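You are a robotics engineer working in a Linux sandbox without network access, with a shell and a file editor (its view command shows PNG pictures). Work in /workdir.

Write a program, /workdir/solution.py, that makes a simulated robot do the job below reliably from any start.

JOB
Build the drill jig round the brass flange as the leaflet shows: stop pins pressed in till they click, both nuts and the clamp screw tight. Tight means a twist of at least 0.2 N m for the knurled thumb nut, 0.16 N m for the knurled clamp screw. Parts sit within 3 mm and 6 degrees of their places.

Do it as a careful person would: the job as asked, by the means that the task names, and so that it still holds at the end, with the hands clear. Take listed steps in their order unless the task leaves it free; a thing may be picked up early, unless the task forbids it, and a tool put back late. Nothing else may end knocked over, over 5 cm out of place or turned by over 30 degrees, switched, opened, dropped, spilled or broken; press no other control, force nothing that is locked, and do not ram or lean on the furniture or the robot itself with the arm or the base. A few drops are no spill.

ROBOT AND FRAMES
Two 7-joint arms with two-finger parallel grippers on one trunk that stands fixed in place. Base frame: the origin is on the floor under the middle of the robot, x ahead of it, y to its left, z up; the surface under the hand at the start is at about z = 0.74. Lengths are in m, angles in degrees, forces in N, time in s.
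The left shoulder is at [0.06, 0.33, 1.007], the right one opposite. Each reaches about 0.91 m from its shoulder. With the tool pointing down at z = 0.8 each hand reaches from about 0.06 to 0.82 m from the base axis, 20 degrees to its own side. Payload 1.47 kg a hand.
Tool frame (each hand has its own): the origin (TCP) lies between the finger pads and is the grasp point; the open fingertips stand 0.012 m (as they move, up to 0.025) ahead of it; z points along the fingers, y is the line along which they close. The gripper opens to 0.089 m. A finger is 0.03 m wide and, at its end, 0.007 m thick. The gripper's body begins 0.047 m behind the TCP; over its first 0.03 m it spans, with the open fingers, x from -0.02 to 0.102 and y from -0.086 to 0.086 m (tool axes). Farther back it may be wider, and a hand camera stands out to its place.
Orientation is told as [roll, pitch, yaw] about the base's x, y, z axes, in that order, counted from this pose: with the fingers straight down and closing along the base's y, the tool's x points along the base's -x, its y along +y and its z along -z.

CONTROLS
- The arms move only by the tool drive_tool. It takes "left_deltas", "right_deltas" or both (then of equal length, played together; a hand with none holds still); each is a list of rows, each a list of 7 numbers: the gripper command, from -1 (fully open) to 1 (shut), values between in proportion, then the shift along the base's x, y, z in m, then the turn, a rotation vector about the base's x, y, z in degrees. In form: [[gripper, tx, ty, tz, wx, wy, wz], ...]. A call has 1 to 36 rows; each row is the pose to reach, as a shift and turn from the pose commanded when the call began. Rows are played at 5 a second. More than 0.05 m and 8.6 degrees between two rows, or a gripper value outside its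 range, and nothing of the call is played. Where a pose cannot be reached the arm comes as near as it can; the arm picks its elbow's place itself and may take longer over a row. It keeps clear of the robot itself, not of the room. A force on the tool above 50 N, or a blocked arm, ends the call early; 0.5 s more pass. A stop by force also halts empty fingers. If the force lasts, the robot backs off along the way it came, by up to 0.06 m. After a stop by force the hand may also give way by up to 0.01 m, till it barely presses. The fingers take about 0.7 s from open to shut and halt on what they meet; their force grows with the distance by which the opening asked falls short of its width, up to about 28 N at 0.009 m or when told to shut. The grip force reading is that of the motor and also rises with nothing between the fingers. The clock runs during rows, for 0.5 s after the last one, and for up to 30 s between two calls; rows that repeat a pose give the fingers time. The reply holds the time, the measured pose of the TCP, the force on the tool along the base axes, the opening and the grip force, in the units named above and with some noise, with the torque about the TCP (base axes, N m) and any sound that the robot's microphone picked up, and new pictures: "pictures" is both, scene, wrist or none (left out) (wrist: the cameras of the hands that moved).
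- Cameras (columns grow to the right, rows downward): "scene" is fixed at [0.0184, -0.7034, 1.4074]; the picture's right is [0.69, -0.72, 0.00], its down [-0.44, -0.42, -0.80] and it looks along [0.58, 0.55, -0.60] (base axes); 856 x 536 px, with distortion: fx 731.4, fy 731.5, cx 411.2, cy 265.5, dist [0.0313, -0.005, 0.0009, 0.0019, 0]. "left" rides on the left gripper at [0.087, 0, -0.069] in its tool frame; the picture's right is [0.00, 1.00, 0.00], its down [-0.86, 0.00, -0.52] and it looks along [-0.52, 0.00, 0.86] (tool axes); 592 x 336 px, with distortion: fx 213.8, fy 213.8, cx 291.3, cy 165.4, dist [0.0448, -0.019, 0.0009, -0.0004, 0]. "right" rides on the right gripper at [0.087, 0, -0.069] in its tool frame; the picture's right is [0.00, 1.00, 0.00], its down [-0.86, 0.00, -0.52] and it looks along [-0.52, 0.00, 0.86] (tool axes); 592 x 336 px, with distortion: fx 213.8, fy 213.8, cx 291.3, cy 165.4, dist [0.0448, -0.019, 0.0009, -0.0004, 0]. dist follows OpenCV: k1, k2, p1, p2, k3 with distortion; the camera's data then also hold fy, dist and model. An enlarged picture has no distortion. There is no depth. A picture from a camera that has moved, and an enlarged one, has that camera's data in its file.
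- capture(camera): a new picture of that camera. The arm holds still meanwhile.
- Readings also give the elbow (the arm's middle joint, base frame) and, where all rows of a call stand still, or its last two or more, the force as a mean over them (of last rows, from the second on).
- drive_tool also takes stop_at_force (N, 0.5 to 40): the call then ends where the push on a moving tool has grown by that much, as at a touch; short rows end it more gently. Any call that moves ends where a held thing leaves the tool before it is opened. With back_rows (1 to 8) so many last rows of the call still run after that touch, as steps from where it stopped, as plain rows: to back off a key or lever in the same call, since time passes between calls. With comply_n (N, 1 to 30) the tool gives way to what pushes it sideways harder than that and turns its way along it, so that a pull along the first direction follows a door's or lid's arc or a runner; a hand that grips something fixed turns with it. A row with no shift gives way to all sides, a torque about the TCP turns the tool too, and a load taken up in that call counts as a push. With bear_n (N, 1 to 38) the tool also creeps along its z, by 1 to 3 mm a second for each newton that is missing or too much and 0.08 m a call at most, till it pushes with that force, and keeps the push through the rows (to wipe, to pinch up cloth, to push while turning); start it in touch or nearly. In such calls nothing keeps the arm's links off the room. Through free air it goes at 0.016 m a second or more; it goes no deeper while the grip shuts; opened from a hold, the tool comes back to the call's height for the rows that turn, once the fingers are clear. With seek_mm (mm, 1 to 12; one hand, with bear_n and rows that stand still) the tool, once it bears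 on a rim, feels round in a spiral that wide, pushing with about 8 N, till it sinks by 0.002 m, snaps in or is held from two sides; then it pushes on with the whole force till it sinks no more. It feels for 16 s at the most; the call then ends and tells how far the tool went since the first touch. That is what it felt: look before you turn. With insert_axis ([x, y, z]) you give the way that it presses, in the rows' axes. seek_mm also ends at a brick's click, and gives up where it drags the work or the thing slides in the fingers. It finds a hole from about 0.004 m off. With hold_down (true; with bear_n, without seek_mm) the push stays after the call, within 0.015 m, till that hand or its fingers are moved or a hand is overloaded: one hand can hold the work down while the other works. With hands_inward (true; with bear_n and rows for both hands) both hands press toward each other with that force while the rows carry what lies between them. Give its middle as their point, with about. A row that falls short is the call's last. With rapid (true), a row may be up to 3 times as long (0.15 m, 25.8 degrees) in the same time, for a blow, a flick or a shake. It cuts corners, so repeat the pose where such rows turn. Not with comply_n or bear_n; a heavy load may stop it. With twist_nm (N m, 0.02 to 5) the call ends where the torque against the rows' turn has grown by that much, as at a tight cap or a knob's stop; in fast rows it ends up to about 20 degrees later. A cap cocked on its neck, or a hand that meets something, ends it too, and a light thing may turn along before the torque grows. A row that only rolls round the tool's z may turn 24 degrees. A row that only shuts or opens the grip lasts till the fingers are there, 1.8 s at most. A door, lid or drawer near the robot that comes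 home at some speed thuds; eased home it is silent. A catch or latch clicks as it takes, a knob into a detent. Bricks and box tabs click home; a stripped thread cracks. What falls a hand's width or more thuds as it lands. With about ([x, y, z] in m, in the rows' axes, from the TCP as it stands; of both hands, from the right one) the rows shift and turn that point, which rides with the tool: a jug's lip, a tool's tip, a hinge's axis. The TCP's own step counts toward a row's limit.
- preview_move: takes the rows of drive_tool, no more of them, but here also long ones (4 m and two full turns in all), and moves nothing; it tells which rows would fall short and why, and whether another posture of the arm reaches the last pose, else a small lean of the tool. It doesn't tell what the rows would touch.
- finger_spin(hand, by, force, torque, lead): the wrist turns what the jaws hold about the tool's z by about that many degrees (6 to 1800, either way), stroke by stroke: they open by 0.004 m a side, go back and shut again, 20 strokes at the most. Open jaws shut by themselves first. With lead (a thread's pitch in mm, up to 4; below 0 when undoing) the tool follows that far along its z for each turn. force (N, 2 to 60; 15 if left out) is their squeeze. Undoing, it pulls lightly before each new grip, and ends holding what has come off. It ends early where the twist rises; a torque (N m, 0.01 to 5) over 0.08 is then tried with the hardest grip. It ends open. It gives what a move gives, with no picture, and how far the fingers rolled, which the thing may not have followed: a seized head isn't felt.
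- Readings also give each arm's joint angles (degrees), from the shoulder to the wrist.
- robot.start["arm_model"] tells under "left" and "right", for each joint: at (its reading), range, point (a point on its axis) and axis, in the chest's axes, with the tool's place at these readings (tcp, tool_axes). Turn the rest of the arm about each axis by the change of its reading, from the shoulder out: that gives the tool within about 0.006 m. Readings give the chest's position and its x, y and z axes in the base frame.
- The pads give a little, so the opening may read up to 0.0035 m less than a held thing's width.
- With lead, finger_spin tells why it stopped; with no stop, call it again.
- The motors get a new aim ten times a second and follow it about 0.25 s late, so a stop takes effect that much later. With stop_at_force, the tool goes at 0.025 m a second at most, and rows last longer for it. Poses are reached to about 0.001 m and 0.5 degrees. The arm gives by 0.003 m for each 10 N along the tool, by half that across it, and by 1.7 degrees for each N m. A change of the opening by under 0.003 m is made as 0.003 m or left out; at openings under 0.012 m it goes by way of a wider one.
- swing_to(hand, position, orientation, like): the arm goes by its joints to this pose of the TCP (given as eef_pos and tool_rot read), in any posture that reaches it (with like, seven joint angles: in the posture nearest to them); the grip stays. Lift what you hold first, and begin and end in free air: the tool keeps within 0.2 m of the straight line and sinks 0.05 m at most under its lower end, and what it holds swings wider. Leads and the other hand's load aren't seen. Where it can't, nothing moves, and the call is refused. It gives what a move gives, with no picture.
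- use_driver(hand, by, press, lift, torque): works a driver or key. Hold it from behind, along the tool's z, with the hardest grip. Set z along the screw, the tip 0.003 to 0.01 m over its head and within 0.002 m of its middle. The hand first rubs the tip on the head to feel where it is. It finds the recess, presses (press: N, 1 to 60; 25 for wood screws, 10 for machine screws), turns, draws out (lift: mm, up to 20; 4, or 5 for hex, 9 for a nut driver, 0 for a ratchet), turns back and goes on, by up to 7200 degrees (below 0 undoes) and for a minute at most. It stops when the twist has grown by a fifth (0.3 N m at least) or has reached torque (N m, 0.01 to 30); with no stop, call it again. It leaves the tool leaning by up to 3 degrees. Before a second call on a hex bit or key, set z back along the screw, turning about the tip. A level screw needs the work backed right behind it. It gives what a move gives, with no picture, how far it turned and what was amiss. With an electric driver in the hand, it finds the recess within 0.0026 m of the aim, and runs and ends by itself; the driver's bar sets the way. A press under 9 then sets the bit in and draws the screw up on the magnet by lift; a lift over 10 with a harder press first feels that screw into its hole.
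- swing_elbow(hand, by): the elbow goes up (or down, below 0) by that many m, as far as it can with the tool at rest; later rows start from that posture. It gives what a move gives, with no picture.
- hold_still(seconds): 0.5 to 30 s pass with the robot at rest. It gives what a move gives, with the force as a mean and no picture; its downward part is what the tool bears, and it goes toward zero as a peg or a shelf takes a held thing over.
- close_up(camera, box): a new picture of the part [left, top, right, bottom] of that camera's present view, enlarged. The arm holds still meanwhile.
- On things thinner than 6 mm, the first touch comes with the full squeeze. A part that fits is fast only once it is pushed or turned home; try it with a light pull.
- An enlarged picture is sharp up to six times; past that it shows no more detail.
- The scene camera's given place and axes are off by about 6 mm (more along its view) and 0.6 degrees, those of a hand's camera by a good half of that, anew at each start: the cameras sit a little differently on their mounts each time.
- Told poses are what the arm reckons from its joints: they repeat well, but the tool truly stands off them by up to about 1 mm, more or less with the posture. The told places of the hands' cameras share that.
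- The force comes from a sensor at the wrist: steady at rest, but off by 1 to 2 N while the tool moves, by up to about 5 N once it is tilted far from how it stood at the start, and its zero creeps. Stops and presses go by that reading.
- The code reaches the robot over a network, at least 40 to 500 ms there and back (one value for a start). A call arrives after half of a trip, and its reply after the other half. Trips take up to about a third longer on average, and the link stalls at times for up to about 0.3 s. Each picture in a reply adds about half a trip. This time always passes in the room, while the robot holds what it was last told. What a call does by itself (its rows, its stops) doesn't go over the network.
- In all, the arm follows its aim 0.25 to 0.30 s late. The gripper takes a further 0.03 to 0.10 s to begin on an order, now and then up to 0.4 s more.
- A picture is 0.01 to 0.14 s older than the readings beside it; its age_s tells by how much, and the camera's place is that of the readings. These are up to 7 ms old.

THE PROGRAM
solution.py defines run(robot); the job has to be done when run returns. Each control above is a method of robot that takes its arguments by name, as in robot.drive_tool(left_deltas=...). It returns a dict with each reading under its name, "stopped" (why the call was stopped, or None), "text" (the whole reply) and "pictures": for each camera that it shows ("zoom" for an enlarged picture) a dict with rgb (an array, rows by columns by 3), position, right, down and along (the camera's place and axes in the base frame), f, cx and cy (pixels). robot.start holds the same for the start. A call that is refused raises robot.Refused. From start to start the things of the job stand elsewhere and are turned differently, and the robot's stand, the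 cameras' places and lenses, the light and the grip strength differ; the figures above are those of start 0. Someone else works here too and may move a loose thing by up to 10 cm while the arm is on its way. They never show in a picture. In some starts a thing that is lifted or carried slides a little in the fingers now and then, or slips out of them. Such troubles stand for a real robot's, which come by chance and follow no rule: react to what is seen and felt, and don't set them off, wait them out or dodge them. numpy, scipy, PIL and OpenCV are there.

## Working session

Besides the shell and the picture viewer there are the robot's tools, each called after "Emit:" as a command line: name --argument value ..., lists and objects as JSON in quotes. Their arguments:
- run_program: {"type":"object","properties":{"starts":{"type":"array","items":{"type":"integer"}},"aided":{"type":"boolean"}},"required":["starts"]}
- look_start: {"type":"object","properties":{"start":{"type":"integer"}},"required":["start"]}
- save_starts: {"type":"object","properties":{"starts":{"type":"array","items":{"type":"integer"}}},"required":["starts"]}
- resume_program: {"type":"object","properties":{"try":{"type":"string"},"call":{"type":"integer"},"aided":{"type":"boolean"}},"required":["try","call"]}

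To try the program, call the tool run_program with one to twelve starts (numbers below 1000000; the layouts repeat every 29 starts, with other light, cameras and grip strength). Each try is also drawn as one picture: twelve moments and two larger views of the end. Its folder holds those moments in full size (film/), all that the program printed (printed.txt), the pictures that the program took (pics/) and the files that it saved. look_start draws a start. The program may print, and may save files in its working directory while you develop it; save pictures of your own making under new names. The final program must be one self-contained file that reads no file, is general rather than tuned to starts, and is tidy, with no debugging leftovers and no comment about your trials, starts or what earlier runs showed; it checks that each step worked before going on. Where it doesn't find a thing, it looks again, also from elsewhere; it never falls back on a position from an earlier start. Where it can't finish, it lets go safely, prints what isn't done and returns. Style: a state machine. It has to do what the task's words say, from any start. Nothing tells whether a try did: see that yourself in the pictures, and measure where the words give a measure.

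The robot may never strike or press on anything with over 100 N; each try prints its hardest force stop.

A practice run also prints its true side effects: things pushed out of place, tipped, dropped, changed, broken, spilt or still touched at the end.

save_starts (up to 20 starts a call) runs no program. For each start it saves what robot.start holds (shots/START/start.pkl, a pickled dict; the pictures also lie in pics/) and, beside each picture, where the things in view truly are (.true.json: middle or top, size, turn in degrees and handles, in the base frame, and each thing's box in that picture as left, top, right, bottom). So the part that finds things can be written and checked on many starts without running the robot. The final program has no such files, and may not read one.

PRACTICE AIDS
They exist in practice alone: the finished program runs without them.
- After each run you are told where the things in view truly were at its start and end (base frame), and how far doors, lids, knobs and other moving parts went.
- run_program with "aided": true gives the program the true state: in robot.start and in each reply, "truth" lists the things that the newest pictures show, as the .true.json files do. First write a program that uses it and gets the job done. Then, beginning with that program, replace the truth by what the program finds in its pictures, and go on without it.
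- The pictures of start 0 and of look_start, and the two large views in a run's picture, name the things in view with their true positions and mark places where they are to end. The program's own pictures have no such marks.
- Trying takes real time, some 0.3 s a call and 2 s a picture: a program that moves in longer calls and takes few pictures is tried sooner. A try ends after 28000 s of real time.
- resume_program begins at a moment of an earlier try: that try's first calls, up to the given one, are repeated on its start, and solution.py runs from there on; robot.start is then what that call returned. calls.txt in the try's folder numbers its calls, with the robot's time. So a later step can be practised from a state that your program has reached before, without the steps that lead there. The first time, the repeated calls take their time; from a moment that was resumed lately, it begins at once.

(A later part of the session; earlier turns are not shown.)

```bash
cd /workdir; cat src/30_detect.py
```

```text
# ---------------------------------------------------------------- finding things

STUFF_OF = {'bar': 'steel', 'spigot': 'steel', 'pillar': 'steel', 'nut': 'steel', 'pad': 'steel', 'pin': 'red',
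            'bush': 'black', 'washer': 'brass', 'screw': 'brass', 'flange': 'brass', 'plate': 'blue', 'base': 'steel'}
TOPS = {'low tray': 18, 'high tray': 22, 'base': 18, 'flange': 16, 'plate': 10}
ON_A_TRAY = {'pad': (0, -5), 'washer': (0, 10), 'nut': (1.2,)}
PLAN_CORNER, PLAN_STEP, PLAN_SIZE = np.array([0.1, -0.75]), 0.0025, (384, 464)
FACETS = 6


def tones(rgb):
    """Redness, blueness and brightness, as logarithms."""
    red, green, blue = np.moveaxis(np.log(rgb.astype(np.float32) + 4), -1, 0)
    return np.stack([red - green, blue - green, green], axis=-1)


class Palette:
    """Sorts a camera's pixels by stuff. The commonest tone is the table's, which tells the cast and the brightness."""

    def __init__(self, views):
        samples = np.vstack([tones(view.rgb[::4, ::4]).reshape(-1, 3) for view in views])
        self.table = np.median(samples, axis=0)
        for radius in (0.3, 0.2, 0.1, 0.07, 0.07):
            self.table = np.median(samples[np.linalg.norm(samples[:, :2] - self.table[:2], axis=1) < radius], axis=0)
        red, blue, light = (samples - self.table).T
        self.shades, self.wood = np.arange(0, -1.5, -0.15), [0.0]
        for shade in self.shades[1:]:
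            alike = blue[(np.abs(light - shade) < 0.1) & (np.abs(red - 0.02) < 0.06) & (blue < 0.1)]
            self.wood.append(np.clip(np.median(alike) if len(alike) > 200 else -9, self.wood[-1] - 0.1, self.wood[-1]))

    def stuffs(self, view):
        """For each stuff, how much each pixel looks like it, from 0 to 255."""
        red, blue, light = np.moveaxis(tones(cv2.GaussianBlur(view.rgb, (0, 0), 1.0)) - self.table, -1, 0)
        yellow = np.interp(-light, -self.shades, self.wood) - blue

        def over(value, limit, soft):
            return np.clip(0.5 + (value - limit) / soft, 0, 1)

        maps = {
            'steel': over(-np.abs(red + 0.16), -0.09, 0.04) * over(-np.abs(blue - 0.28), -0.13, 0.06) * over(light, -0.85, 0.2),
            'brass': over(yellow, 0.19, 0.1) * over(-np.abs(red - 0.06), -0.06, 0.04) * over(light, -1.3, 0.3),
            'brown': over(red, 0.105, 0.04) * over(-red, -0.5, 0.2),
            'black': over(-light - 2.5 * np.maximum(red, -0.1), 1.05, 0.25) * over(red, -0.7, 0.2),
            'red': over(red, 0.7, 0.3),
            'blue': over(-red, 0.9, 0.3),
        }
        return {name: (255 * likeness).astype(np.uint8) for name, likeness in maps.items()}


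def edge_maps(view):
    """For a few directions across an edge, how clearly such an edge passes near each pixel, from 0 to 255."""
    right, down = (cv2.Sobel(view.smoothed, cv2.CV_32F, *order) / 8 for order in ((1, 0), (0, 1)))
    across = [np.linalg.norm(right * np.cos(a) + down * np.sin(a), axis=2) for a in np.arange(FACETS) * np.pi / FACETS]
    clear = [np.clip((change - across[k - FACETS // 2] - 0.06) / 0.45, 0, 1) for k, change in enumerate(across)]
    return np.stack([(255 * cv2.GaussianBlur(image, (0, 0), 1.0)).astype(np.uint8) for image in clear])


def covered(view, things, grow=0.0):
    """A mask of the pixels that the things cover."""
    mask, lens = np.zeros(view.rgb.shape[:2], np.uint8), inverse(view.camera)
    for thing in things:
        for solid in thing.shape.solids:
            points = apply(thing.T, solid.corners(grow))
            if apply(lens, points)[:, 2].min() > 0.015:
                cv2.fillConvexPoly(mask, cv2.convexHull(view.project(points).clip(-9999, 9999).round().astype(np.int32)), 1)
    return mask > 0


def best_match(patches, yaws):
    """How well a pattern of (plan, weight, middle, half size in mm) fits at best, and its pose on the table."""
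    best, side = (-np.inf, None), int(np.hypot(*PLAN_SIZE))
    for yaw in yaws:
        R = turn(UP, yaw)[:2, :2]
        rating = np.zeros((side, side), np.float32)
        origin = np.array(PLAN_SIZE) / 2 - R @ (side / 2, side / 2)
        for plan, weight, middle, half in patches:
            warp = np.column_stack([R, origin + R @ middle * MM / PLAN_STEP])
            turned_plan = cv2.warpAffine(plan, warp, (side, side), flags=cv2.INTER_LINEAR | cv2.WARP_INVERSE_MAP)
            rating += weight * cv2.blur(turned_plan, [int(v * MM / PLAN_STEP) * 2 + 1 for v in half])
        _, value, _, at = cv2.minMaxLoc(rating)
        if value > best[0]:
            best = (value, flat_pose([*((origin + R @ at) * PLAN_STEP + PLAN_CORNER), TABLE], yaw))
    return best


def stances(kind):
    """The turns in which a kind of part can rest."""
    for rest in RESTS[kind]:
        R = turn(*rest)
        if SHAPES[kind].round and abs(R[2, 2]) > 0.99:
            yield R
        else:
            whole = 180 if kind in REVERSIBLE or kind == 'plate' else 360
            yield from (turn(UP, yaw) @ R for yaw in range(0, whole, 15 if SHAPES[kind].reach < 0.03 else 9))


def showing_stuff(part):
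    """The points of a part that show its stuff; the sides of steel mirror the bench."""
    shape = part.shape
    if STUFF_OF[part.kind] != 'steel':
        return part.skin[::4]
    facing_up = shape.distance(shape.skin + 1.5 * MM * part.T[2, :3])
    return part.skin[facing_up > 0.8 * facing_up.max()]


def on_bench(spot, stuff):
    """Whether a place is one to search; the grey bench at the side looks like steel."""
    return 0.16 < spot[0] < 0.96 and (-0.62 if stuff == 'steel' else -0.7) < spot[1] < 0.3


def levels_under(place_at, kind, known):
    """The heights on which a kind of part may rest at a place, which is given as a function of the height."""
    levels = [TABLE]
    for thing in known:
        if thing.kind in TOPS and thing.axis[2] > 0.99:
            top = thing.T[2, 3] + TOPS[thing.kind] * MM
            if thing.gap(place_at(top)[None], 0.03) < 0.022:
                levels += [top + lift * MM for lift in (ON_A_TRAY.get(kind, [0]) if 'tray' in thing.kind else [0])]
    return levels


def settled(part, known):
    """The part set exactly into the rest and onto the level that it is near to, if there are such."""
    foot, place = part.skin[:, 2].min(), part.middle[:2]
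    calm = resting(part, place, foot, 0)
    if turn_between(part.T, calm.T) > (12 if part.kind == 'washer' else 6):
        return part
    rests = [stood_on(calm, level) for level in levels_under(lambda z: np.array([*place, z]), part.kind, known)]
    rest = min(rests, key=lambda rest: abs(rest.middle[2] - part.middle[2]))
    return rest if abs(rest.middle[2] - part.middle[2]) < 2.5 * MM else part


class Sighting:
    """Views of the bench in which things can be searched for."""

    def __init__(self, views):
        palettes = {side: Palette([view for view in views if view.side == side]) for side in {view.side for view in views}}
        self.views = views
        self.stuffs = {view: palettes[view.side].stuffs(view) for view in views}
        self.hidden = {view: covered(view, [view.hand], 0.001) for view in views}
        self.edges, self.plan = functools.cache(edge_maps), functools.cache(self.draw_plan)

    # ------------------------------------------------------------ large things

    def draw_plan(self, stuff, height):
        """How much of a stuff the views agree on at a height above the table, as a map from above."""
        total, count = np.zeros((2, *PLAN_SIZE[::-1]), np.float32)
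        columns, rows = np.meshgrid(*map(np.arange, PLAN_SIZE))
        for view in self.views:
            local = inverse(view.camera) @ pose([*PLAN_CORNER, TABLE + height])
            lens = np.array([[view.f, 0, view.centre[0]], [0, view.f, view.centre[1]], [0, 0, 1]])
            warp = lens @ local[:3, [0, 1, 3]] * (PLAN_STEP, PLAN_STEP, 1)
            ahead = warp[2, 0] * columns + warp[2, 1] * rows + warp[2, 2] > 0.02
            for total_of, image in ((count, 255), (total, self.stuffs[view][stuff])):
                image = np.where(self.hidden[view], 0, image).astype(np.float32)
                total_of += ahead * cv2.warpPerspective(image, warp, PLAN_SIZE, flags=cv2.INTER_LINEAR | cv2.WARP_INVERSE_MAP)
        return total / np.maximum(count, 128)

    def flat_fit(self, thing, blockers=()):
        return fit(thing, self.views, (8, 6, 4, 3, 2, 1.5), leeway((9, 9, 0.1), (0.05, 0.05, 5)), blockers)

    def guess_base(self):
        """The likeliest place of the base, by its steel top and its stripe; scored by how well they fit."""
        steel, stripe = self.plan('steel', 0.018), self.plan('brass', 0.018)
        rating, T = best_match([(stripe, 1, (0, -42), (72, 4)), (steel, 1, (0, 7), (82, 40)),
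                                (steel, -1, (0, 0), (105, 70))], range(0, 360, 5))
        return Thing('base', T, score=rating)

    def find_plate(self, known):
        """The blue plate, on its wooden rest, on the table or leaning."""
        blue = self.plan('blue', 0.026)
        rating, T = best_match([(blue, 1.5, (0, 0), (78, 26)), (blue, -1, (0, 0), (95, 43))], range(0, 180, 4))
        if rating < 0.5:
            return None
        leaflets = [thing for thing in known if thing.kind == 'leaflet']
        plate = max((self.flat_fit(Thing('plate', shifted(T, height * UP)), leaflets) for height in (0, 0.016)),
                    key=lambda plate: plate.score)
        leaning = [stood_on(Thing('plate', T @ pose(rotation=turn(*lean))), TABLE)
                   for lean in ((X_AXIS, 20), (X_AXIS, -20), (Y_AXIS, 8), (Y_AXIS, -8)) if plate.score < 0.45]
        others = [fit(other, self.views, (8, 6, 4, 3, 2, 1.5), leeway(9, 8), leaflets) for other in leaning]
        return max([plate, *others], key=lambda other: other.score - 0.08 * (other is not plate))

    def share(self, stuff, T, at, half, height):
        """How much of a rectangle, given in mm in a frame on the table, shows a stuff at a height."""
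        grid = np.array(list(itertools.product(*(np.linspace(a - h, a + h, 15) for a, h in zip(at, half)), [0])))
        u, v = np.clip((apply(T, grid * MM)[:, :2] - PLAN_CORNER) / PLAN_STEP, 0, np.array(PLAN_SIZE) - 1).astype(int).T
        return self.plan(stuff, height)[v, u].mean()

    def identify_board(self, T):
        """The rack is told from a tray by its red and blue gauges, and its near end by its dies."""
        ends = [T, T @ flat_pose((0, 0, 0), 180)]
        T = max(ends, key=lambda end: self.share('steel', end, (-55, 0), (15, 15), 0.042))
        gauges = min(self.share(stuff, T, (3, y), (18, 12), 0.07) for stuff, y in (('red', 26), ('blue', -26)))
        kinds = ['rack'] if gauges > 0.03 else ['low tray', 'high tray']
        return max((self.flat_fit(Thing(kind, T @ pose((x * MM, 0, 0)))) for kind in kinds for x in (-12, 0, 12)),
                   key=lambda board: board.score)

    def find_boards(self):
        """The brown trays and the tool rack."""
        brown, boards = self.plan('brown', 0.02).copy(), []
        for _ in range(4):
            rating, T = best_match([(brown, 1.5, (0, 0), (142, 54)), (brown, -1, (0, 0), (160, 75))], range(-90, 90, 4))
            if rating < 0.45:
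                break
            boards.append(self.identify_board(T))
            ring = apply(T, [(x, y, 0) for x, y in ((0.15, 0.065), (-0.15, 0.065), (-0.15, -0.065), (0.15, -0.065))])
            cv2.fillConvexPoly(brown, ((ring[:, :2] - PLAN_CORNER) / PLAN_STEP).astype(np.int32), 0.0)
        return boards

    def find_leaflet(self):
        """The leaflet of this job, by the straight foot of its pale sheet."""
        pale = np.maximum(self.plan('steel', 0.002), self.plan('blue', 0.002))
        rating, T = best_match([(pale, 1, (8, 0), (5, 208)), (pale, -1, (-10, 0), (5, 230)),
                                (pale, -0.1, (8, 232), (5, 15)), (pale, -0.1, (8, -232), (5, 15))], range(-40, 41, 2))
        return [leaflet_at(T)] if rating > 0.5 else []

    def find_fixtures(self):
        """The trays, the rack and both leaflets."""
        boards = self.find_boards()
        others = [leaflet_at(board.T @ pose((0.175, 0.205, 0))) for board in boards if board.kind == 'rack']
        return boards + self.find_leaflet() + others

    # ------------------------------------------------------------ small parts

    def blobs(self, stuff, masked):
        """The patches of a stuff on the bench that the things don't account for: (area, view, pixel), the largest first."""
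        found, leaflets = [], [thing.T for thing in masked if thing.kind == 'leaflet']
        for view in self.views:
            mask = (self.stuffs[view][stuff] > 128) & ~self.hidden[view] & ~covered(view, masked, 0.0015)
            scale = view.scale(view.on_level(view.size / 2, TABLE)) * MM
            width = np.ones([max(2, int((4 if stuff == 'black' else 2) * scale))] * 2, np.uint8)
            mask = cv2.morphologyEx(mask.astype(np.uint8), cv2.MORPH_OPEN, width)
            _, _, boxes, middles = cv2.connectedComponentsWithStats(mask)
            for (left, top, wide, high, count), pixel in zip(boxes[1:], middles[1:]):
                spot = view.on_level(pixel, TABLE + 0.015)
                area = count / (view.scale(spot) * MM) ** 2
                whole = view.holds(np.array([[left, top], [left + wide, top + high]]), 2).all()
                behind = any(abs(y) < 0.21 and z < -0.005 for _, y, z in (apply(inverse(T), spot) for T in leaflets))
                if 45 < area < (7500 if stuff == 'brass' else 1900) and on_bench(spot, stuff) and not behind:
                    found.append((area * (1 if whole else 0.3), view, pixel))
        return sorted(found, key=lambda blob: -blob[0])

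    def placed(self, part, view, pixel, level):
        """The part stood on a level so that its stuff shows at a pixel."""
        part = stood_on(part, level)
        anchor = showing_stuff(part).mean(0)
        return part.at(shifted(part.T, view.on_level(pixel, anchor[2]) - anchor))

    def slid(self, part):
        """The part slid a little to where the views' edges and stuff bear it out best; scored by that."""
        steps = np.arange(-24, 24.1, 2) if part.kind == 'flange' else np.arange(-9, 9.1, 1.5)
        shifts = np.array(list(itertools.product(steps, steps, [0]))) * MM
        edges, stuff, count, views = np.zeros(len(shifts)), np.zeros(len(shifts)), 0, 0
        surface = showing_stuff(part)
        for view in self.views:
            if view.holds(view.project(part.middle), 4):
                _, pixels, normals = view.outline(part, margin=0)
                every = len(pixels) // 50 + 1
                facets = np.round(np.arctan2(*normals[::every].T[::-1]) * FACETS / np.pi).astype(int) % FACETS
                moves = view.project(part.middle + shifts) - view.project(part.middle)
                spots = [pixels[::every], view.project(surface[::len(surface) // 16 + 1])]
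                (u, v), (su, sv) = (np.clip(at + moves[:, None] + 0.5, 0, view.size - 1).astype(int).transpose(2, 0, 1)
                                    for at in spots)
                if len(pixels):
                    edges += self.edges(view)[facets, v, u].sum(1) * every / 255
                    stuff += self.stuffs[view][STUFF_OF[part.kind]][sv, su].mean(1) / 255
                    count, views = count + len(pixels), views + 1
        rating = edges / (count + 30) * np.sqrt(stuff / max(views, 1))
        return Thing(part.kind, shifted(part.T, shifts[rating.argmax()]), score=rating.max())

    def judged(self, part, known):
        """The part fitted to the views, and scored by its edges and its stuff in each of them."""
        part = fit(part, self.views, (2.5, 2, 1.5, 1), leeway(3, 6), known)
        scores, weights = [0.0], [15]
        for view in self.views:
            count = len(view.outline(part, known)[0]) if view.sees(part) else 0
            if count > 15:
                own = fit(part, [view], (2, 1.5, 1), leeway(1.0, 0.3), known)
                points = showing_stuff(own)
                pixels = view.project(points[view.unblocked(points, known)])
                u, v = pixels[view.holds(pixels)].round().astype(int).T
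                stuff = self.stuffs[view][STUFF_OF[part.kind]][v, u].mean() / 255 if len(u) > 3 else 0.5
                scores.append(own.score * min(1.0, stuff / (0.25 if part.kind == 'screw' else 0.5)))
                weights.append(count)
        part.score = np.average(scores, weights=weights)
        return part

    def identify(self, view, pixel, area, kinds, known, effort):
        """The part that accounts best for a patch; the effort is how many level guesses are also tried leaning."""
        guesses = []
        for kind in kinds:
            if area < 4 * (SHAPES[kind].reach / MM) ** 2 and (area > 200 or kind != 'flange'):
                levels = levels_under(lambda z: view.on_level(pixel, z + 0.005), kind, known)
                guesses += [self.slid(self.placed(Thing(kind, pose(rotation=R)), view, pixel, level))
                            for R in stances(kind) for level in levels]
        guesses.sort(key=lambda guess: -guess.score)
        if not guesses or guesses[0].score < 0.13:
            return None
        best = max((self.judged(guess, known) for guess in guesses[:4]), key=lambda part: part.score)
        if 0.2 < best.score < 0.62:
            leaning = [self.slid(self.placed(guess.at(pose(rotation=turn(turn(UP, way)[0], lean) @ guess.T[:3, :3])),
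                                             view, pixel, guess.skin[:, 2].min() if k % 5 == 4 else TABLE))
                       for k, guess in enumerate(guesses[:effort]) for way in range(0, 360, 45) for lean in (15, 32, 48)]
            leaning.sort(key=lambda guess: -guess.score)
            others = [self.judged(guess, known) for guess in leaning[:2 + effort // 4] if guess.score > 0.9 * guesses[0].score]
            best = max([best, *others], key=lambda part: part.score - 0.03 * (part is not best))
        return best

    def candidates(self, kinds, known, thorough):
        """The parts of these kinds that account for patches among the known things."""
        found = []
        for stuff in ('red', 'black', 'brass', 'steel'):
            alike = [kind for kind in kinds if STUFF_OF[kind] == stuff]
            masked = [thing for thing in known if 'tray' not in thing.kind and
                      (not thorough or STUFF_OF.get(thing.kind, stuff) == stuff)]
            tried = []
            for area, view, pixel in self.blobs(stuff, masked + found)[:25] if alike else []:
                eye, ray, spot = view.camera[:3, 3], view.rays(pixel[None]), view.on_level(pixel, TABLE + 0.015)
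                sure = [part for part in found if part.score > 0.55]
                if sum(np.linalg.norm(spot - other) < 0.015 for other in tried) < 2 and \
                        all(np.isinf(part.entry(eye, ray, 0.002)[0]) for part in sure):
                    tried.append(spot)
                    part = self.identify(view, pixel, area, alike, known + sure, 15 if thorough else 4)
                    log('blob', stuff, area, spot, part and (part.kind, round(part.score, 2), part.middle))
                    found += [part] if part and part.score > 0.38 else []
        return found

    def find_parts(self, wanted, known, guesses=(), doubts=()):
        """Parts for a list of kinds: first the guesses, then what is plain to see, then whatever is likeliest.

        A part counts for less where one has been missed before.
        """
        def merit(part):
            return part.score - 0.12 * sum(np.linalg.norm(part.middle - spot) < 0.015 for spot in doubts)

        wanted, parts = list(wanted), []
        searches = [(0.55, lambda kinds: [self.judged(guess, known) for guess in guesses if guess.kind in kinds]),
                    (0.5, lambda kinds: self.candidates(kinds, known + parts, False)),
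                    (0.15, lambda kinds: self.candidates(kinds, known + parts, True))]
        for least, search in searches:
            for part in sorted(search(sorted(set(wanted))), key=merit, reverse=True):
                if part.kind in wanted and merit(part) > least and \
                        all(other.gap(part.skin, 0.001) > -0.003 for other in parts):
                    wanted.remove(part.kind)
                    parts.append(part)
        return [settled(part, known) for part in parts]
```

```bash
cd /workdir; cat src/40_arm.py
```

```text
# ---------------------------------------------------------------- the arms

DOWN = np.diag([-1.0, 1.0, -1.0])
LENS = pose((0.087, 0, -0.069), np.array([[0, 1, 0], [-0.856, 0, -0.517], [-0.517, 0, 0.856]]).T)
SHUT = 0.0


class Trouble(Exception):
    """A step has not gone as planned; `place` is where to look for the reason."""

    def __init__(self, reason, place=None):
        super().__init__(reason)
        self.place = place


def facing_down(position, yaw):
    return pose(position, turn(UP, yaw) @ DOWN)


class Chain:
    """An arm's joints, as the robot describes them."""

    def __init__(self, model, chest):
        self.at, self.limits = np.array(model['at']), np.array(model['range'])
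        self.points, self.axes = apply(chest, model['point']), np.array(model['axis']) @ chest[:3, :3].T
        self.tool = chest @ pose(model['tcp'], frame(model['tool_axes'][2], model['tool_axes'][0]))
        self.shoulder = self.points[0]

    def forward(self, joints):
        T, points, axes = np.eye(4), [], []
        for point, axis, degrees in zip(self.points, self.axes, joints - self.at):
            points.append(apply(T, point))
            axes.append(T[:3, :3] @ axis)
            R = turn(axis, degrees)
            T = T @ pose(point - R @ point, R)
        return T @ self.tool, np.array(points), np.array(axes)

    def bearing(self, position):
        return np.degrees(np.arctan2(position[1] - self.shoulder[1], position[0] - self.shoulder[0]))

    def solve(self, tool):
        """The joint angles, elbow up, that reach a pose with room to spare; None if there are none."""
        wrist = tool[:3, 3] - 0.247 * tool[:3, 2]
        if not 0.25 < np.linalg.norm(wrist - self.shoulder) < 0.715:
            return None
        joints = np.array([self.bearing(wrist) * self.axes[0][2], 20, 0, 85, 0, 75, 0], float)
        free = [0, 1, 3, 4, 5, 6]
        for _ in range(25):
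            T, points, axes = self.forward(joints)
            tilt = np.cross(T[:3, 2], tool[:3, 2])
            roll = np.arctan2(T[:3, 1] @ tool[:3, 0], T[:3, 0] @ tool[:3, 0])
            error = np.concatenate([tool[:3, 3] - T[:3, 3], 0.25 * (tilt + roll * T[:3, 2])])
            if np.abs(error).max() < 5e-4:
                joints[6] = wrapped(joints[6])
                easy = joints[3] > 42 and joints[5] > 12 and abs(joints[4]) < 120 and abs(joints[6]) < 160
                return joints if easy and (np.abs(joints - self.limits.mean(1)) < np.ptp(self.limits, 1) / 2 - 8).all() \
                    else None
            slopes = np.hstack([np.cross(axes, T[:3, 3] - points), 0.25 * axes])[free].T
            step = np.degrees(np.linalg.solve(slopes.T @ slopes + 1e-4 * np.eye(6), slopes.T @ error))
            step[:5] *= min(1.0, 30 / max(np.abs(step[:5]).max(), 1e-9))
            joints[free] += step
            joints[3] = max(joints[3], 30)
        return None


def blend(a, b, share, roll=0.0):
    """A pose between two others; the tool rolls about its z the way round that is nearest to `roll` degrees."""
    swing = unit(np.cross(a[:3, 2], b[:3, 2])) * np.radians(angle(a[:3, 2], b[:3, 2]))
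    left = (cv2.Rodrigues(swing)[0] @ a[:3, :3]).T @ b[:3, :3]
    roll += wrapped(yaw_of(left) - roll)
    return pose(a[:3, 3] + share * (b[:3, 3] - a[:3, 3]),
                cv2.Rodrigues(swing * share)[0] @ a[:3, :3] @ turn(UP, roll * share))


def between(a, b, step, roll=0.0):
    """Evenly spaced poses that lead from one pose to another, short enough to be rows."""
    turning = 100 * turn_between(a, blend(a, b, 0.01, roll))
    count = int(max(1, np.ceil(np.linalg.norm(b[:3, 3] - a[:3, 3]) / step), np.ceil(turning / 8)))
    return [blend(a, b, (k + 1) / count, roll) for k in range(count)]


class Arm:
    """One arm with its hand and camera. `load` is what it holds, placed in the tool's frame, and `pinch` the grip."""

    def __init__(self, rig, side):
        self.rig, self.side, self.load, self.pinch = rig, side, None, None
        start = rig.robot.start
        chest = pose(start['chest position'], np.array(start['chest axes']).T)
        self.chain = Chain(start['arm_model'][side], chest)
        self.asked, self.aim, self.aims = self.opening, self.tool, 1

    def read(self, name):
        return np.array(self.rig.reading[f'{self.side}_{name}'], float)

    @property
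    def tool(self):
        return pose(self.read('eef_pos'), Rotation.from_euler('xyz', self.read('tool_rot'), True).as_matrix() @ DOWN)

    @property
    def opening(self):
        return float(self.read('gripper_width'))

    @property
    def joints(self):
        return self.read('joint angles')

    @property
    def force(self):
        return self.read('ft_force')

    @property
    def hand(self):
        return hand_at(self.tool, self.opening)

    @property
    def held(self):
        return self.load.at(self.tool @ self.load.T)

    @property
    def has_lost_load(self):
        return self.load is not None and self.opening < self.pinch.width - 0.005

    def rows(self, poses):
        """The poses as rows, whose turns count on past a half turn."""
        grip, rows, last = float(np.clip(1 - 2 * self.asked / FULL_OPENING, -1, 1)), [], np.zeros(3)
        for T in poses:
            short = np.degrees(rotvec(T[:3, :3] @ self.aim[:3, :3].T))
            last = min(short, short - 360 * unit(short), key=lambda turning: np.linalg.norm(turning - last))
            rows.append([grip, *(T[:3, 3] - self.aim[:3, 3]).tolist(), *last.tolist()])
        return {self.side + '_deltas': rows}

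    def drive(self, poses, free=True, **options):
        """Plays the poses as rows. Returns why the robot stopped on the way, if it did."""
        while poses:
            part = poses[:1] + list(itertools.takewhile(lambda T: turn_between(self.aim, T) < 170, poses[1:36]))
            reply = self.rig.call('drive_tool', pictures='none', **self.rows(part), **options)
            stopped = reply['stopped'] or ('out of reach' if 'out of reach' in reply['text'] else None)
            if stopped:
                self.forget_aim()
                return stopped
            self.aim, poses = part[-1], poses[len(part):]
        if free:
            self.aims = min(self.aims + 1, 5)
            self.aim = blend(self.aim, self.tool, 1 / self.aims)
        return None

    def forget_aim(self):
        """Rows count from the commanded pose, which isn't told; the mean of the next readings gives it back."""
        self.aim, self.aims = self.tool, 0

    def can_drive(self, poses):
        every = int(np.ceil(len(poses) / 36))
        return 'fall short' not in self.rig.call('preview_move', **self.rows(poses[::-1][::every][::-1]))['text']

    def slide(self, goal, step=0.02, **options):
        return self.drive(between(self.aim, goal, step), **options)

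    def swing(self, goal):
        self.rig.call('swing_to', hand=self.side, position=goal[:3, 3].tolist(), like=self.chain.solve(goal).tolist(),
                      orientation=Rotation.from_matrix(goal[:3, :3] @ DOWN).as_euler('xyz', True).tolist())
        self.forget_aim()

    def grip(self, opening):
        self.asked = opening
        self.drive([self.aim], free=False)

    def zoom(self, points, margin=0.0):
        """An enlarged picture that shows the points with a margin round them."""
        local = apply(inverse(self.tool @ LENS), points)
        pixels = 213.8 * local[:, :2] / np.maximum(local[:, 2:], 0.02) + (291.3, 165.4)
        whole = np.array([592.0, 336.0])
        span = np.ptp(pixels, 0) + 2 * 213.8 * margin / max(local[:, 2].mean(), 0.02)
        half = whole / 2 * np.clip((span / whole).max(), 1 / 6, 0.9)
        middle = np.clip((pixels.min(0) + pixels.max(0)) / 2, half, whole - half)
        return self.view(self.close_up([*(middle - half), *(middle + half)]))

    def overview(self):
        """An enlarged picture of all that lies under the hand."""
        return self.view(stitched([self.close_up((u, v, u + 197, v + 112)) for v in (0, 108) for u in (98, 292)]))

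    def close_up(self, box):
        return self.rig.call('close_up', camera=self.side, box=[float(v) for v in box])['pictures']['zoom']

    def view(self, picture):
        return View(picture, self.rig.corrections, self.side, self.hand)


class Rig:
    """The robot with its newest readings."""

    def __init__(self, robot):
        self.robot, self.reading, self.clicks = robot, robot.start, 0
        self.corrections = {'left': np.eye(4), 'right': np.eye(4)}
        self.left, self.right = Arm(self, 'left'), Arm(self, 'right')

    def call(self, control, **arguments):
        try:
            reply = getattr(self.robot, control)(**arguments)
        except self.robot.Refused as refusal:
            raise Trouble(f'{control} was refused: {refusal}') from refusal
        if 'right_eef_pos' in reply:
            self.reading = reply
        self.clicks += 'snap' in reply['text']
        return reply
```

```bash
cd /workdir; cat src/50_plan.py src/60_bench.py
```

```text
# ---------------------------------------------------------------- grips, places and ways

# For each kind, in mm: the height of the fingertips on it when it is fitted, and the pinches that it offers as
# (closing axis, width, the pinched face's span along each of the other axes). The first pinch is the one for fitting.
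GRIPS = {
    'bar': (6, [(1, 10, (-20, 20), (0, 16)), (0, 40, (-5, 5), (0, 16)), (2, 16, (-20, 20), (-5, 5))]),
    'spigot': (14, [(1, 24, (0, 0), (10, 27.5)), (1, 11.8, (0, 0), (1, 10)), (2, 30, (-4, 4), (-4, 4))]),
    'pin': (24, [(1, 12, (0, 0), (10, 36.5)), (2, 38, (-2.5, 2.5), (-2.5, 2.5))]),
    'flange': (6.5, [(0, 80, (-23, 23), (0, 16)), (1, 56, (-35, 35), (0, 16))]),
    'pad': (6, [(1, 32, (0, 0), (5, 13))]),
    'pillar': (23, [(1, 20, (0, 0), (0, 40)), (2, 40, (-7, 7), (-7, 7))]),
    'plate': (1.2, [(1, 56, (-75, 75), (0, 10))]),
    'washer': (-1.5, [(1, 24, (0, 0), (0, 4))]),
    'nut': (9, [(1, 28, (0, 0), (10, 20)), (1, 16, (0, 0), (0, 10))]),
    'bush': (19, [(1, 21, (0, 0), (18, 27.2)), (1, 15, (0, 0), (1.3, 18)), (2, 28, (-5, 5), (-5, 5))]),
    'screw': (26, [(1, 28, (0, 0), (26, 36)), (1, 14, (0, 0), (13, 26))]),
}
STANDOFF = 0.06


class Grip:
    """The tool's pose in a part's frame, the width that it pinches and how wide it opens to get there."""

    def __init__(self, T, width, cost=0.0, opening=None):
        self.T, self.width, self.cost = T, width, cost
        self.opening = opening or min(FULL_OPENING, width + 0.014)


def spins(shape, step):
    return [flat_pose((0, 0, 0), yaw) for yaw in range(0, 360, step if shape.round else 180)]


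def fitting_grips(kind, step=15, higher=0.0):
    """The grips from above with which a part can be fitted."""
    tips, ((axis, width, _, _), *_) = GRIPS[kind]
    T = facing_down((0, 0, (tips + higher) * MM + fingertip(width * MM)), 90 * (1 - axis))
    return [Grip(spin @ T, width * MM, higher) for spin in spins(SHAPES[kind], step)]


@functools.lru_cache(maxsize=None)
def other_grips(kind, giving):
    """Grips from all sides, in groups of like direction and offset. Those for giving leave room for a fitting grip."""
    shape, groups = SHAPES[kind], []
    taker = fitting_grips(kind)[0]
    in_the_way = np.vstack([shape.skin, hand_at(taker.T, taker.opening).skin]) if giving else shape.skin
    offsets = np.array(list(itertools.product(np.arange(-20, 21, 2), np.arange(-8, 27, 1.5))))
    sides = np.digitize(offsets[:, 0], (-11, -7, 7, 11))
    for axis, width, *spans in GRIPS[kind][1]:
        if giving and axis == 2 and shape.round:
            continue
        closing = np.eye(3)[axis]
        spans = [np.unique(np.linspace(*span, 13)) for span in spans]
        spans.insert(axis, [shape.middle[axis] / MM])
        face = np.array(list(itertools.product(*spans)))
        beside = np.abs((in_the_way - shape.middle) @ closing) / MM - width / 2
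        proud = in_the_way[(beside > 0.3) & (beside < 14)] / MM
        for degrees in range(0, 360, 15):
            ahead = turn(closing, degrees) @ np.eye(3)[(axis + 1) % 3]
            across = np.cross(closing, ahead)
            plane = np.column_stack([across, ahead])
            touch, keep_off = face @ plane, np.unique((2 * proud @ plane).round(), axis=0) / 2
            tips = touch.mean(0) + offsets
            aside, behind = np.abs(touch[:, 0] - tips[:, :1]), tips[:, 1:] - touch[:, 1]
            held = (aside < 14) & (behind > 2) & (behind < 37) & (aside - behind < 10)
            blocked = (np.abs(keep_off[:, 0] - tips[:, :1]) < 17.8) & (np.abs(tips[:, 1:] - 29 - keep_off[:, 1]) < 30.5)
            count = np.maximum(held.sum(1), 1)
            centres = held @ touch / count[:, None]
            spread = np.sqrt(np.maximum(held @ (touch ** 2).sum(1) / count - (centres ** 2).sum(1), 1e-6))
            costs = (2 + 0.25 * np.linalg.norm(centres - shape.middle @ plane / MM, axis=1)) / spread \
                + 0.2 * len(face) / count + np.abs(offsets - (0, 8)) @ (0.02, 0.005) + 0.5 * (axis == 2)
            origins = (tips * MM - (0, fingertip(width * MM))) @ plane.T + closing * (shape.middle @ closing)
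            order = [k for k in np.argsort(costs) if spread[k] > 1.25 and not blocked[k].any()]
            groups += [[Grip(pose(origins[k], np.column_stack([across, closing, ahead])), width * MM, costs[k])
                        for k in order if sides[k] == side] for side in range(5)]
    return [group for group in groups if group]


def grips_in_place(part, giving):
    """The grips from all sides that a part offers as it lies, with the fingertips above what it lies on."""
    floor, grips = part.skin[:, 2].min() + 1.3 * MM, []
    turns = spins(part.shape, 15) if part.shape.round else [np.eye(4), None]
    for group, spin in itertools.product(other_grips(part.kind, giving), turns):
        before, after = (np.eye(4), flat_pose((0, 0, 0), 180)) if spin is None else (spin, np.eye(4))
        R = (part.T @ before @ group[0].T @ after)[:3, :3]
        if R[2, 2] > -0.55 or abs(R[2, 1]) > 0.6:
            continue
        dip = 15.5 * MM * abs(R[2, 0]) + (group[0].opening / 2 + 7 * MM) * abs(R[2, 1]) - fingertip(group[0].width) * R[2, 2]
        row = (part.T @ before)[2]
        for above in (0, 4 * MM):
            grip = next((grip for grip in group if row @ grip.T[:, 3] - dip > floor + above), None)
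            if grip:
                cost = grip.cost + angle(R[:, 2], -UP) / 40 + 3 * abs(R[2, 1])
                grips.append(Grip(before @ grip.T @ after, grip.width, cost))
            if not grip or row @ grip.T[:, 3] - dip > floor + 4 * MM:
                break
    return sorted(grips, key=lambda grip: grip.cost)


def ways_up(part):
    """The part with each end as its top that may be so; a round part's x axis is turned upward."""
    ends = [part.T]
    if part.kind in REVERSIBLE:
        ends.append(part.T @ pose(2 * part.shape.middle, turn((1, 0, 0), 180)))
        ends = [T for T in ends if T[2, 2] > -0.5]
    if part.shape.round:
        ends = [pose(T[:3, 3], frame(T[:3, 2], UP if abs(T[2, 2]) < 0.995 else (1, 0, 0))) for T in ends]
    return [part.at(T) for T in ends]


def backed(tool, distance):
    return shifted(tool, -distance * tool[:3, 2])


def raised(T, height):
    return shifted(T, height * UP)


def gap(points, obstacles, enough):
    """The least distance of the points from the table and the obstacles, or `enough` if it is larger."""
    least = min(enough, points[:, 2].min() - TABLE)
    low, high = points.min(0), points.max(0)
    for thing in obstacles:
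        middle = thing.middle
        if np.linalg.norm(middle - np.clip(middle, low, high)) < thing.shape.reach + enough:
            least = min(least, thing.gap(points, enough))
    return least


def strain(arm, tool):
    """How awkward a pose is for an arm; None if it can't take it."""
    joints = arm.chain.solve(tool)
    return None if joints is None else (joints[6] / 170) ** 2 + max(0.0, 65 - joints[3]) / 25


def trial(arm, part, grip, obstacles):
    """The grip with its cost at the part's place, opening as wide as there is room; None if it won't do."""
    tool = part.T @ grip.T
    costs = strain(arm, tool) if gap(hand_at(tool, grip.width).skin, obstacles, 0.002) > 0.7 * MM else None
    if costs is None:
        return None
    for play, price in ((0.014, 0.0), (0.007, 1.0)):
        opening = min(FULL_OPENING, grip.width + play)
        if min(gap(hand_at(backed(tool, back), opening).skin, obstacles, 0.002) for back in (0, 0.02, 0.04, STANDOFF)) > 0.7 * MM:
            if strain(arm, backed(tool, STANDOFF)) is None:
                return None
            room = gap(hand_at(raised(tool, 0.007), opening).skin, obstacles, 0.007)
            return Grip(grip.T, grip.width, grip.cost + costs + price + (0.007 - room) / 0.003, opening)
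    return None


def usable(arm, part, grips, obstacles, most):
    """The first few of the grips that the arm can take, the cheapest first."""
    tried = (trial(arm, part, grip, obstacles) for grip in grips)
    return sorted(itertools.islice(filter(None, tried), most), key=lambda grip: grip.cost)


class Errand:
    """A way to bring a part on: to its seat, to a meeting of the hands, or to a spot on the table."""

    def __init__(self, arm, part, grip, cost, meeting=None, taking=None, spot=None):
        self.arm, self.part, self.grip, self.cost = arm, part, grip, cost
        self.meeting, self.taking, self.spot = meeting, taking, spot


def direct_errand(rig, part, obstacles):
    for higher in (0.0, 2.3):
        errands = [Errand(rig.right, end, grip, grip.cost) for end in ways_up(part) if end.axis[2] > 0.55
                   for grip in usable(rig.right, end, fitting_grips(part.kind, higher=higher), obstacles, 24)]
        if errands:
            return min(errands, key=lambda errand: errand.cost)
    return None


def find_meeting(rig, part, giving, obstacles):
    """A pose of the part in free air where the right hand can take it from the left, and the grip for that."""
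    giver = hand_at(giving.T, giving.width)
    takings = [grip for grip in fitting_grips(part.kind, 90)
               if giver.gap(hand_at(grip.T, grip.opening).skin, 0.002) > 0.8 * MM
               and giver.gap(hand_at(backed(grip.T, 0.012), grip.opening).skin, 0.012) > (0.008 if part.shape.round else 0)]
    for height, x, y in itertools.product((0.84, 0.88, 0.92), (0.40, 0.46), (0.03, -0.04)):
        found = []
        for taking in takings:
            left, right = giving.T[:3, 2], taking.T[:3, 2]
            own = frame(left - right, left + right if angle(left, right) < 170 else taking.T[:3, 0])
            for lean, swing in itertools.product((0, 20, -20), (0, -30)):
                R = turn(X_AXIS, lean) @ turn(Y_AXIS, swing) @ frame((0, -1, 0), -UP) @ own.T
                T = pose((x, y, height) - R @ part.shape.middle, R)
                tools = [(rig.left, T @ giving.T), (rig.right, T @ taking.T), (rig.right, backed(T @ taking.T, STANDOFF))]
                costs = [strain(arm, tool) for arm, tool in tools]
                if None not in costs and all(gap(hand_at(tool, 0.05).skin, obstacles, 0.03) > 0.025 for _, tool in tools):
                    found.append((sum(costs), T, taking))
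                    break
        if found:
            return min(found, key=lambda entry: entry[0])[1:]
    return None


def giving_errand(rig, part, obstacles):
    choices = [(grip, end) for end in ways_up(part)
               for grip in usable(rig.left, end, grips_in_place(end, True), obstacles, 8)]
    for grip, end in sorted(choices, key=lambda choice: choice[0].cost)[:6]:
        meeting = find_meeting(rig, end, grip, obstacles)
        if meeting:
            return Errand(rig.left, end, grip, 3 + grip.cost, *meeting)
    return None


def final_errand(rig, part, obstacles):
    return direct_errand(rig, part, obstacles) or giving_errand(rig, part, obstacles)


def free_spots(part, obstacles):
    """Places on the bare table within reach of both hands, the roomiest first."""
    spots = []
    for x, y in itertools.product(np.arange(0.31, 0.66, 0.025), np.arange(-0.33, 0.2, 0.025)):
        room = min(thing.gap(np.array([[x, y, TABLE + 0.01]]), 0.14) for thing in obstacles) - part.shape.reach
        if room > 0.022:
            spots.append((min(room, 0.05) - 0.08 * np.hypot(x - 0.42, y + 0.02), x, y))
    chosen = []
    for _, x, y in sorted(spots, reverse=True):
        if all(np.hypot(x - a, y - b) > 0.05 for a, b in chosen):
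            chosen.append((x, y))
    return chosen


def relay_errand(rig, part, obstacles):
    """A way to set a part down elsewhere, if possible so that it can be fitted from there."""
    choices = [(grip, arm, end) for arm in (rig.right, rig.left) for end in ways_up(part)[:1]
               for grip in usable(arm, end, grips_in_place(end, False), obstacles, 10)]
    choices.sort(key=lambda choice: choice[0].cost)
    fallback = None
    for x, y in free_spots(part, obstacles)[:6] if choices else []:
        for yaw in (0, 90, 270, 180, 45, 315, 135, 225):
            there = resting(choices[0][2], (x, y), TABLE, yaw)
            able = ((grip, arm, end, trial(arm, there, grip, obstacles)) for grip, arm, end in choices)
            grip, arm, end, placing = next((entry for entry in able if entry[3]), [None] * 4)
            if placing:
                errand = Errand(arm, end, grip, 8 + grip.cost, spot=there.T)
                if final_errand(rig, there, obstacles):
                    return errand
                if fallback is None and np.hypot(*(there.middle - part.middle)[:2]) > 0.1:
                    fallback = errand
    return fallback


def aside_errand(arm, obstacles, attempt):
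    """A way to put a load down on the bare table, if possible in one of its rests; each attempt has its own spot."""
    part = arm.load.at(facing_down((0, 0, 0), 0) @ arm.load.T)
    grip, spots = Grip(inverse(arm.load.T), arm.pinch.width), free_spots(part, obstacles)
    spots = spots[attempt % 3:] + spots[:attempt % 3]
    for at_rest, (x, y), yaw in itertools.product((True, False), spots[:6], range(0, 360, 45)):
        there = part.at(flat_pose((x, y, 0), yaw) @ part.T)
        there = resting(there, (x, y), TABLE, 0) if at_rest else stood_on(there, TABLE)
        if trial(arm, there.at(raised(there.T, 0.004)), grip, obstacles):
            return Errand(arm, there, grip, 0, spot=there.T)
    raise Trouble(f'there is no room to put the {part.kind} down')


def stands_near(arm, spot, short):
    """Two poses from which a hand's camera sees a spot, with the hand short of it by a distance."""
    way = spot[:2] - arm.chain.shoulder[:2]
    place = arm.chain.shoulder[:2] + unit(way) * np.clip(np.linalg.norm(way) - short, 0.3, 0.64)
    return [facing_down((*place, 0.93), arm.chain.bearing(place) + yaw) for yaw in (35, -45)]


def route(arm, goal, obstacles, opening):
    """Rows that take the hand and its load to a pose: up, across above whatever is in the way, and down."""
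    joints = arm.chain.solve(goal)
    sense = np.sign(arm.chain.axes[6] @ arm.chain.tool[:3, 2])
    roll = 0.0 if joints is None else (joints[6] - arm.joints[6]) * sense
    points = hand_at(np.eye(4), opening).skin[::3]
    if arm.load:
        points = np.vstack([points, arm.load.skin])

    def lowest(T):
        return apply(T, points)[:, 2].min()

    def clear(poses, margin):
        return all(gap(apply(T, points), obstacles, margin) >= margin for T in poses)

    start = arm.aim
    if np.linalg.norm(goal[:3, 3] - start[:3, 3]) < 0.08 and clear(between(start, goal, 0.01, roll), 0.008):
        return between(start, goal, 0.03, roll)
    halfway = blend(start, goal, 0.5, roll)
    hub = pose([0.4, halfway[1, 3], halfway[2, 3]], halfway[:3, :3])
    for via in ([], [hub]):
        for level in TABLE + np.array([0.07, 0.09, 0.11, 0.14, 0.18, 0.23]):
            stops = [raised(T, max(0.0, level - lowest(T))) for T in [start, *via, goal]]
            legs = list(itertools.pairwise(stops))
            if all(clear(between(a, b, 0.02, roll / len(legs)), 0.012) for a, b in legs):
                rows = between(start, stops[0], 0.03) + [stops[0]] if stops[0][2, 3] > start[2, 3] + 0.003 else []
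                rows += [T for a, b in legs for T in between(a, b, 0.045, roll / len(legs))]
                return rows + ([stops[-1]] + between(stops[-1], goal, 0.03) if stops[-1][2, 3] > goal[2, 3] else [])
    raise Trouble('there is no clear way for the hand')

# ---------------------------------------------------------------- the jig and the bench

class Seat:
    """A part's place: on which fitted thing, where on it in mm, and how far above it the part first engages."""

    def __init__(self, name, kind, on, at, entry):
        self.name, self.kind, self.on = name, kind, on
        self.T, self.entry = pose(np.array(at) * MM), entry * MM


SEATS = [
    *(Seat(f'rest bar {k + 1}', 'bar', 'base', (0, y, 14), 4) for k, y in enumerate((19.55, -19.55))),
    Seat('spigot', 'spigot', 'base', (0, 0, 8), 10),
    *(Seat(f'stop pin {k + 1}', 'pin', 'base', (x, 34.9, 8), 10) for k, x in enumerate((20, -20))),
    Seat('flange', 'flange', 'base', (0, 0, 30), 16),
    Seat('clamp pad', 'pad', 'flange', (0, 0, 11), 5),
    *(Seat(f'pillar {k + 1}', 'pillar', 'base', (x, 0, 18), 62) for k, x in enumerate((66, -66))),
    Seat('bush plate', 'plate', 'base', (0, 0, 58), 22),
    *(Seat(f'washer {k + 1}', 'washer', 'base', (x, 0, 68), 12) for k, x in enumerate((66, -66))),
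    *(Seat(f'thumb nut {k + 1}', 'nut', 'base', (x, 0, 72), 8) for k, x in enumerate((66, -66))),
    *(Seat(f'drill bush {k + 1}', 'bush', 'bush plate', (x, y, -8), 18)
      for k, (x, y) in enumerate(itertools.product((26, -26), (13, -13)))),
    Seat('clamp screw', 'screw', 'bush plate', (0, 0, -3), 13),
]
PITCH, TIGHT = 1.25, {'nut': 0.3, 'screw': 0.25}
PUSH_FITS = {'pin', 'spigot', 'bush'}


class Bench:
    """What is known to be where. Fitted parts are placed in the frame of the base, and so follow it."""

    def __init__(self):
        self.base, self.fitted, self.fixtures, self.loose, self.doubts = None, {}, [], [], []

    def mounted(self, base):
        return [part.at(base.T @ part.T) for part in self.fitted.values()]

    @property
    def jig(self):
        return [self.base, *self.mounted(self.base)] if self.base else []

    def obstacles(self, but=None):
        return self.jig + self.fixtures + [part for part in self.loose if part is not but]

    def pose_of(self, seat):
        return self.base.T @ (seat.T if seat.on == 'base' else self.fitted[seat.on].T @ seat.T)

    def offset(self, part, seat):
        """How far a part is from a seat: to the side, upward, and in degrees."""
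        seated = part.at(self.pose_of(seat))
        shift, tilt = part.middle - seated.middle, angle(part.axis, UP)
        tilt = min(tilt, 180 - tilt) if part.kind in REVERSIBLE else tilt
        twist = 0 if part.shape.round else abs(wrapped(yaw_of(part.T) - yaw_of(seated.T), 180))
        return np.hypot(*shift[:2]), shift[2], max(tilt, twist)

    def replace(self, part, seen):
        self.loose[self.loose.index(part)] = seen
        return seen

    def mount(self, part, seat):
        self.loose.remove(part)
        T = pose([*part.middle[:2], self.pose_of(seat)[2, 3]], frame(UP, part.T[:3, 0]))
        self.fitted[seat.name] = part.at(inverse(self.base.T) @ T)

    def measure_jig(self, views, seat, blockers):
        """Measures the base anew, and the part that a seat is on."""
        base = fit(self.base, views, COARSE + FINE, leeway((2, 2, 0.1), (0.05, 0.05, 2)), self.jig[1:] + blockers)
        if base.score < 0.5:
            wide = fit(self.base, views, (8, 6, 4, *COARSE, *FINE), leeway((8, 8, 0.1), (0.05, 0.05, 5)), self.jig[1:] + blockers)
            base = max(base, wide, key=lambda found: found.score)
        log('base', departure(base.T, self.base.T, base.shape), base.score, view=views[-1] if base.score < 0.55 else None, things=[base])
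        if base.score < 0.33:
            raise Trouble('the base is not where it was', base.middle)
        self.base = base
        if seat.on != 'base':
            holder, *others = sorted(self.mounted(base), key=lambda part: part.kind != self.fitted[seat.on].kind)
            seen = fit(holder, views, (2, *FINE), leeway((0.7, 0.7, 0.2), (0.1, 0.1, 1)), others + blockers)
            log('holder', departure(seen.T, holder.T, seen.shape), seen.score)
            if seen.score > 0.4:
                self.fitted[seat.on] = seen.at(inverse(base.T) @ seen.T)

    def locate_base(self, sighting):
        guess = sighting.guess_base()
        if not self.fitted and guess.score > 0.85:
            self.base = sighting.flat_fit(guess)
            return
        found = [sighting.flat_fit(base, self.mounted(base)) for base in ([self.base, guess] if self.base else [])]
        base = max(found, key=lambda base: base.score, default=None)
        log('bases', [base.score for base in found])
        if base is None or base.score < 0.22:
            raise Trouble('the base is not to be seen', guess.middle)
        self.base = base

    def locate_parts(self, sighting, seats):
        """Finds the fixtures, and the parts for the seats; the first of these may be in its seat already."""
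        if len(self.fixtures) < 5:
            self.fixtures = [thing for thing in self.fixtures if thing.kind == 'rest'] + sighting.find_fixtures()
        wanted, seat = [seat.kind for seat in seats], seats[0]
        guesses = self.loose + [Thing(seat.kind, raised(self.pose_of(seat), lift))
                                for lift in np.arange(0, seat.entry + MM, 4 * MM)]
        plate = sighting.find_plate(self.fixtures) if 'plate' in wanted else None
        plates = [plate] if plate and plate.score > 0.25 else []
        if plates and abs(plate.T[2, 3] - TABLE - 0.016) < MM and all(thing.kind != 'rest' for thing in self.fixtures):
            self.fixtures.append(Thing('rest', plate.T))
        wanted = [kind for kind in wanted if kind != 'plate' or not plates]
        self.loose = plates + sighting.find_parts(wanted, self.jig + self.fixtures + plates, guesses, self.doubts)
        log('found', [(part.kind, part.middle.round(3).tolist(), round(angle(part.axis, UP)), round(float(part.score), 2)) for part in self.loose])
```

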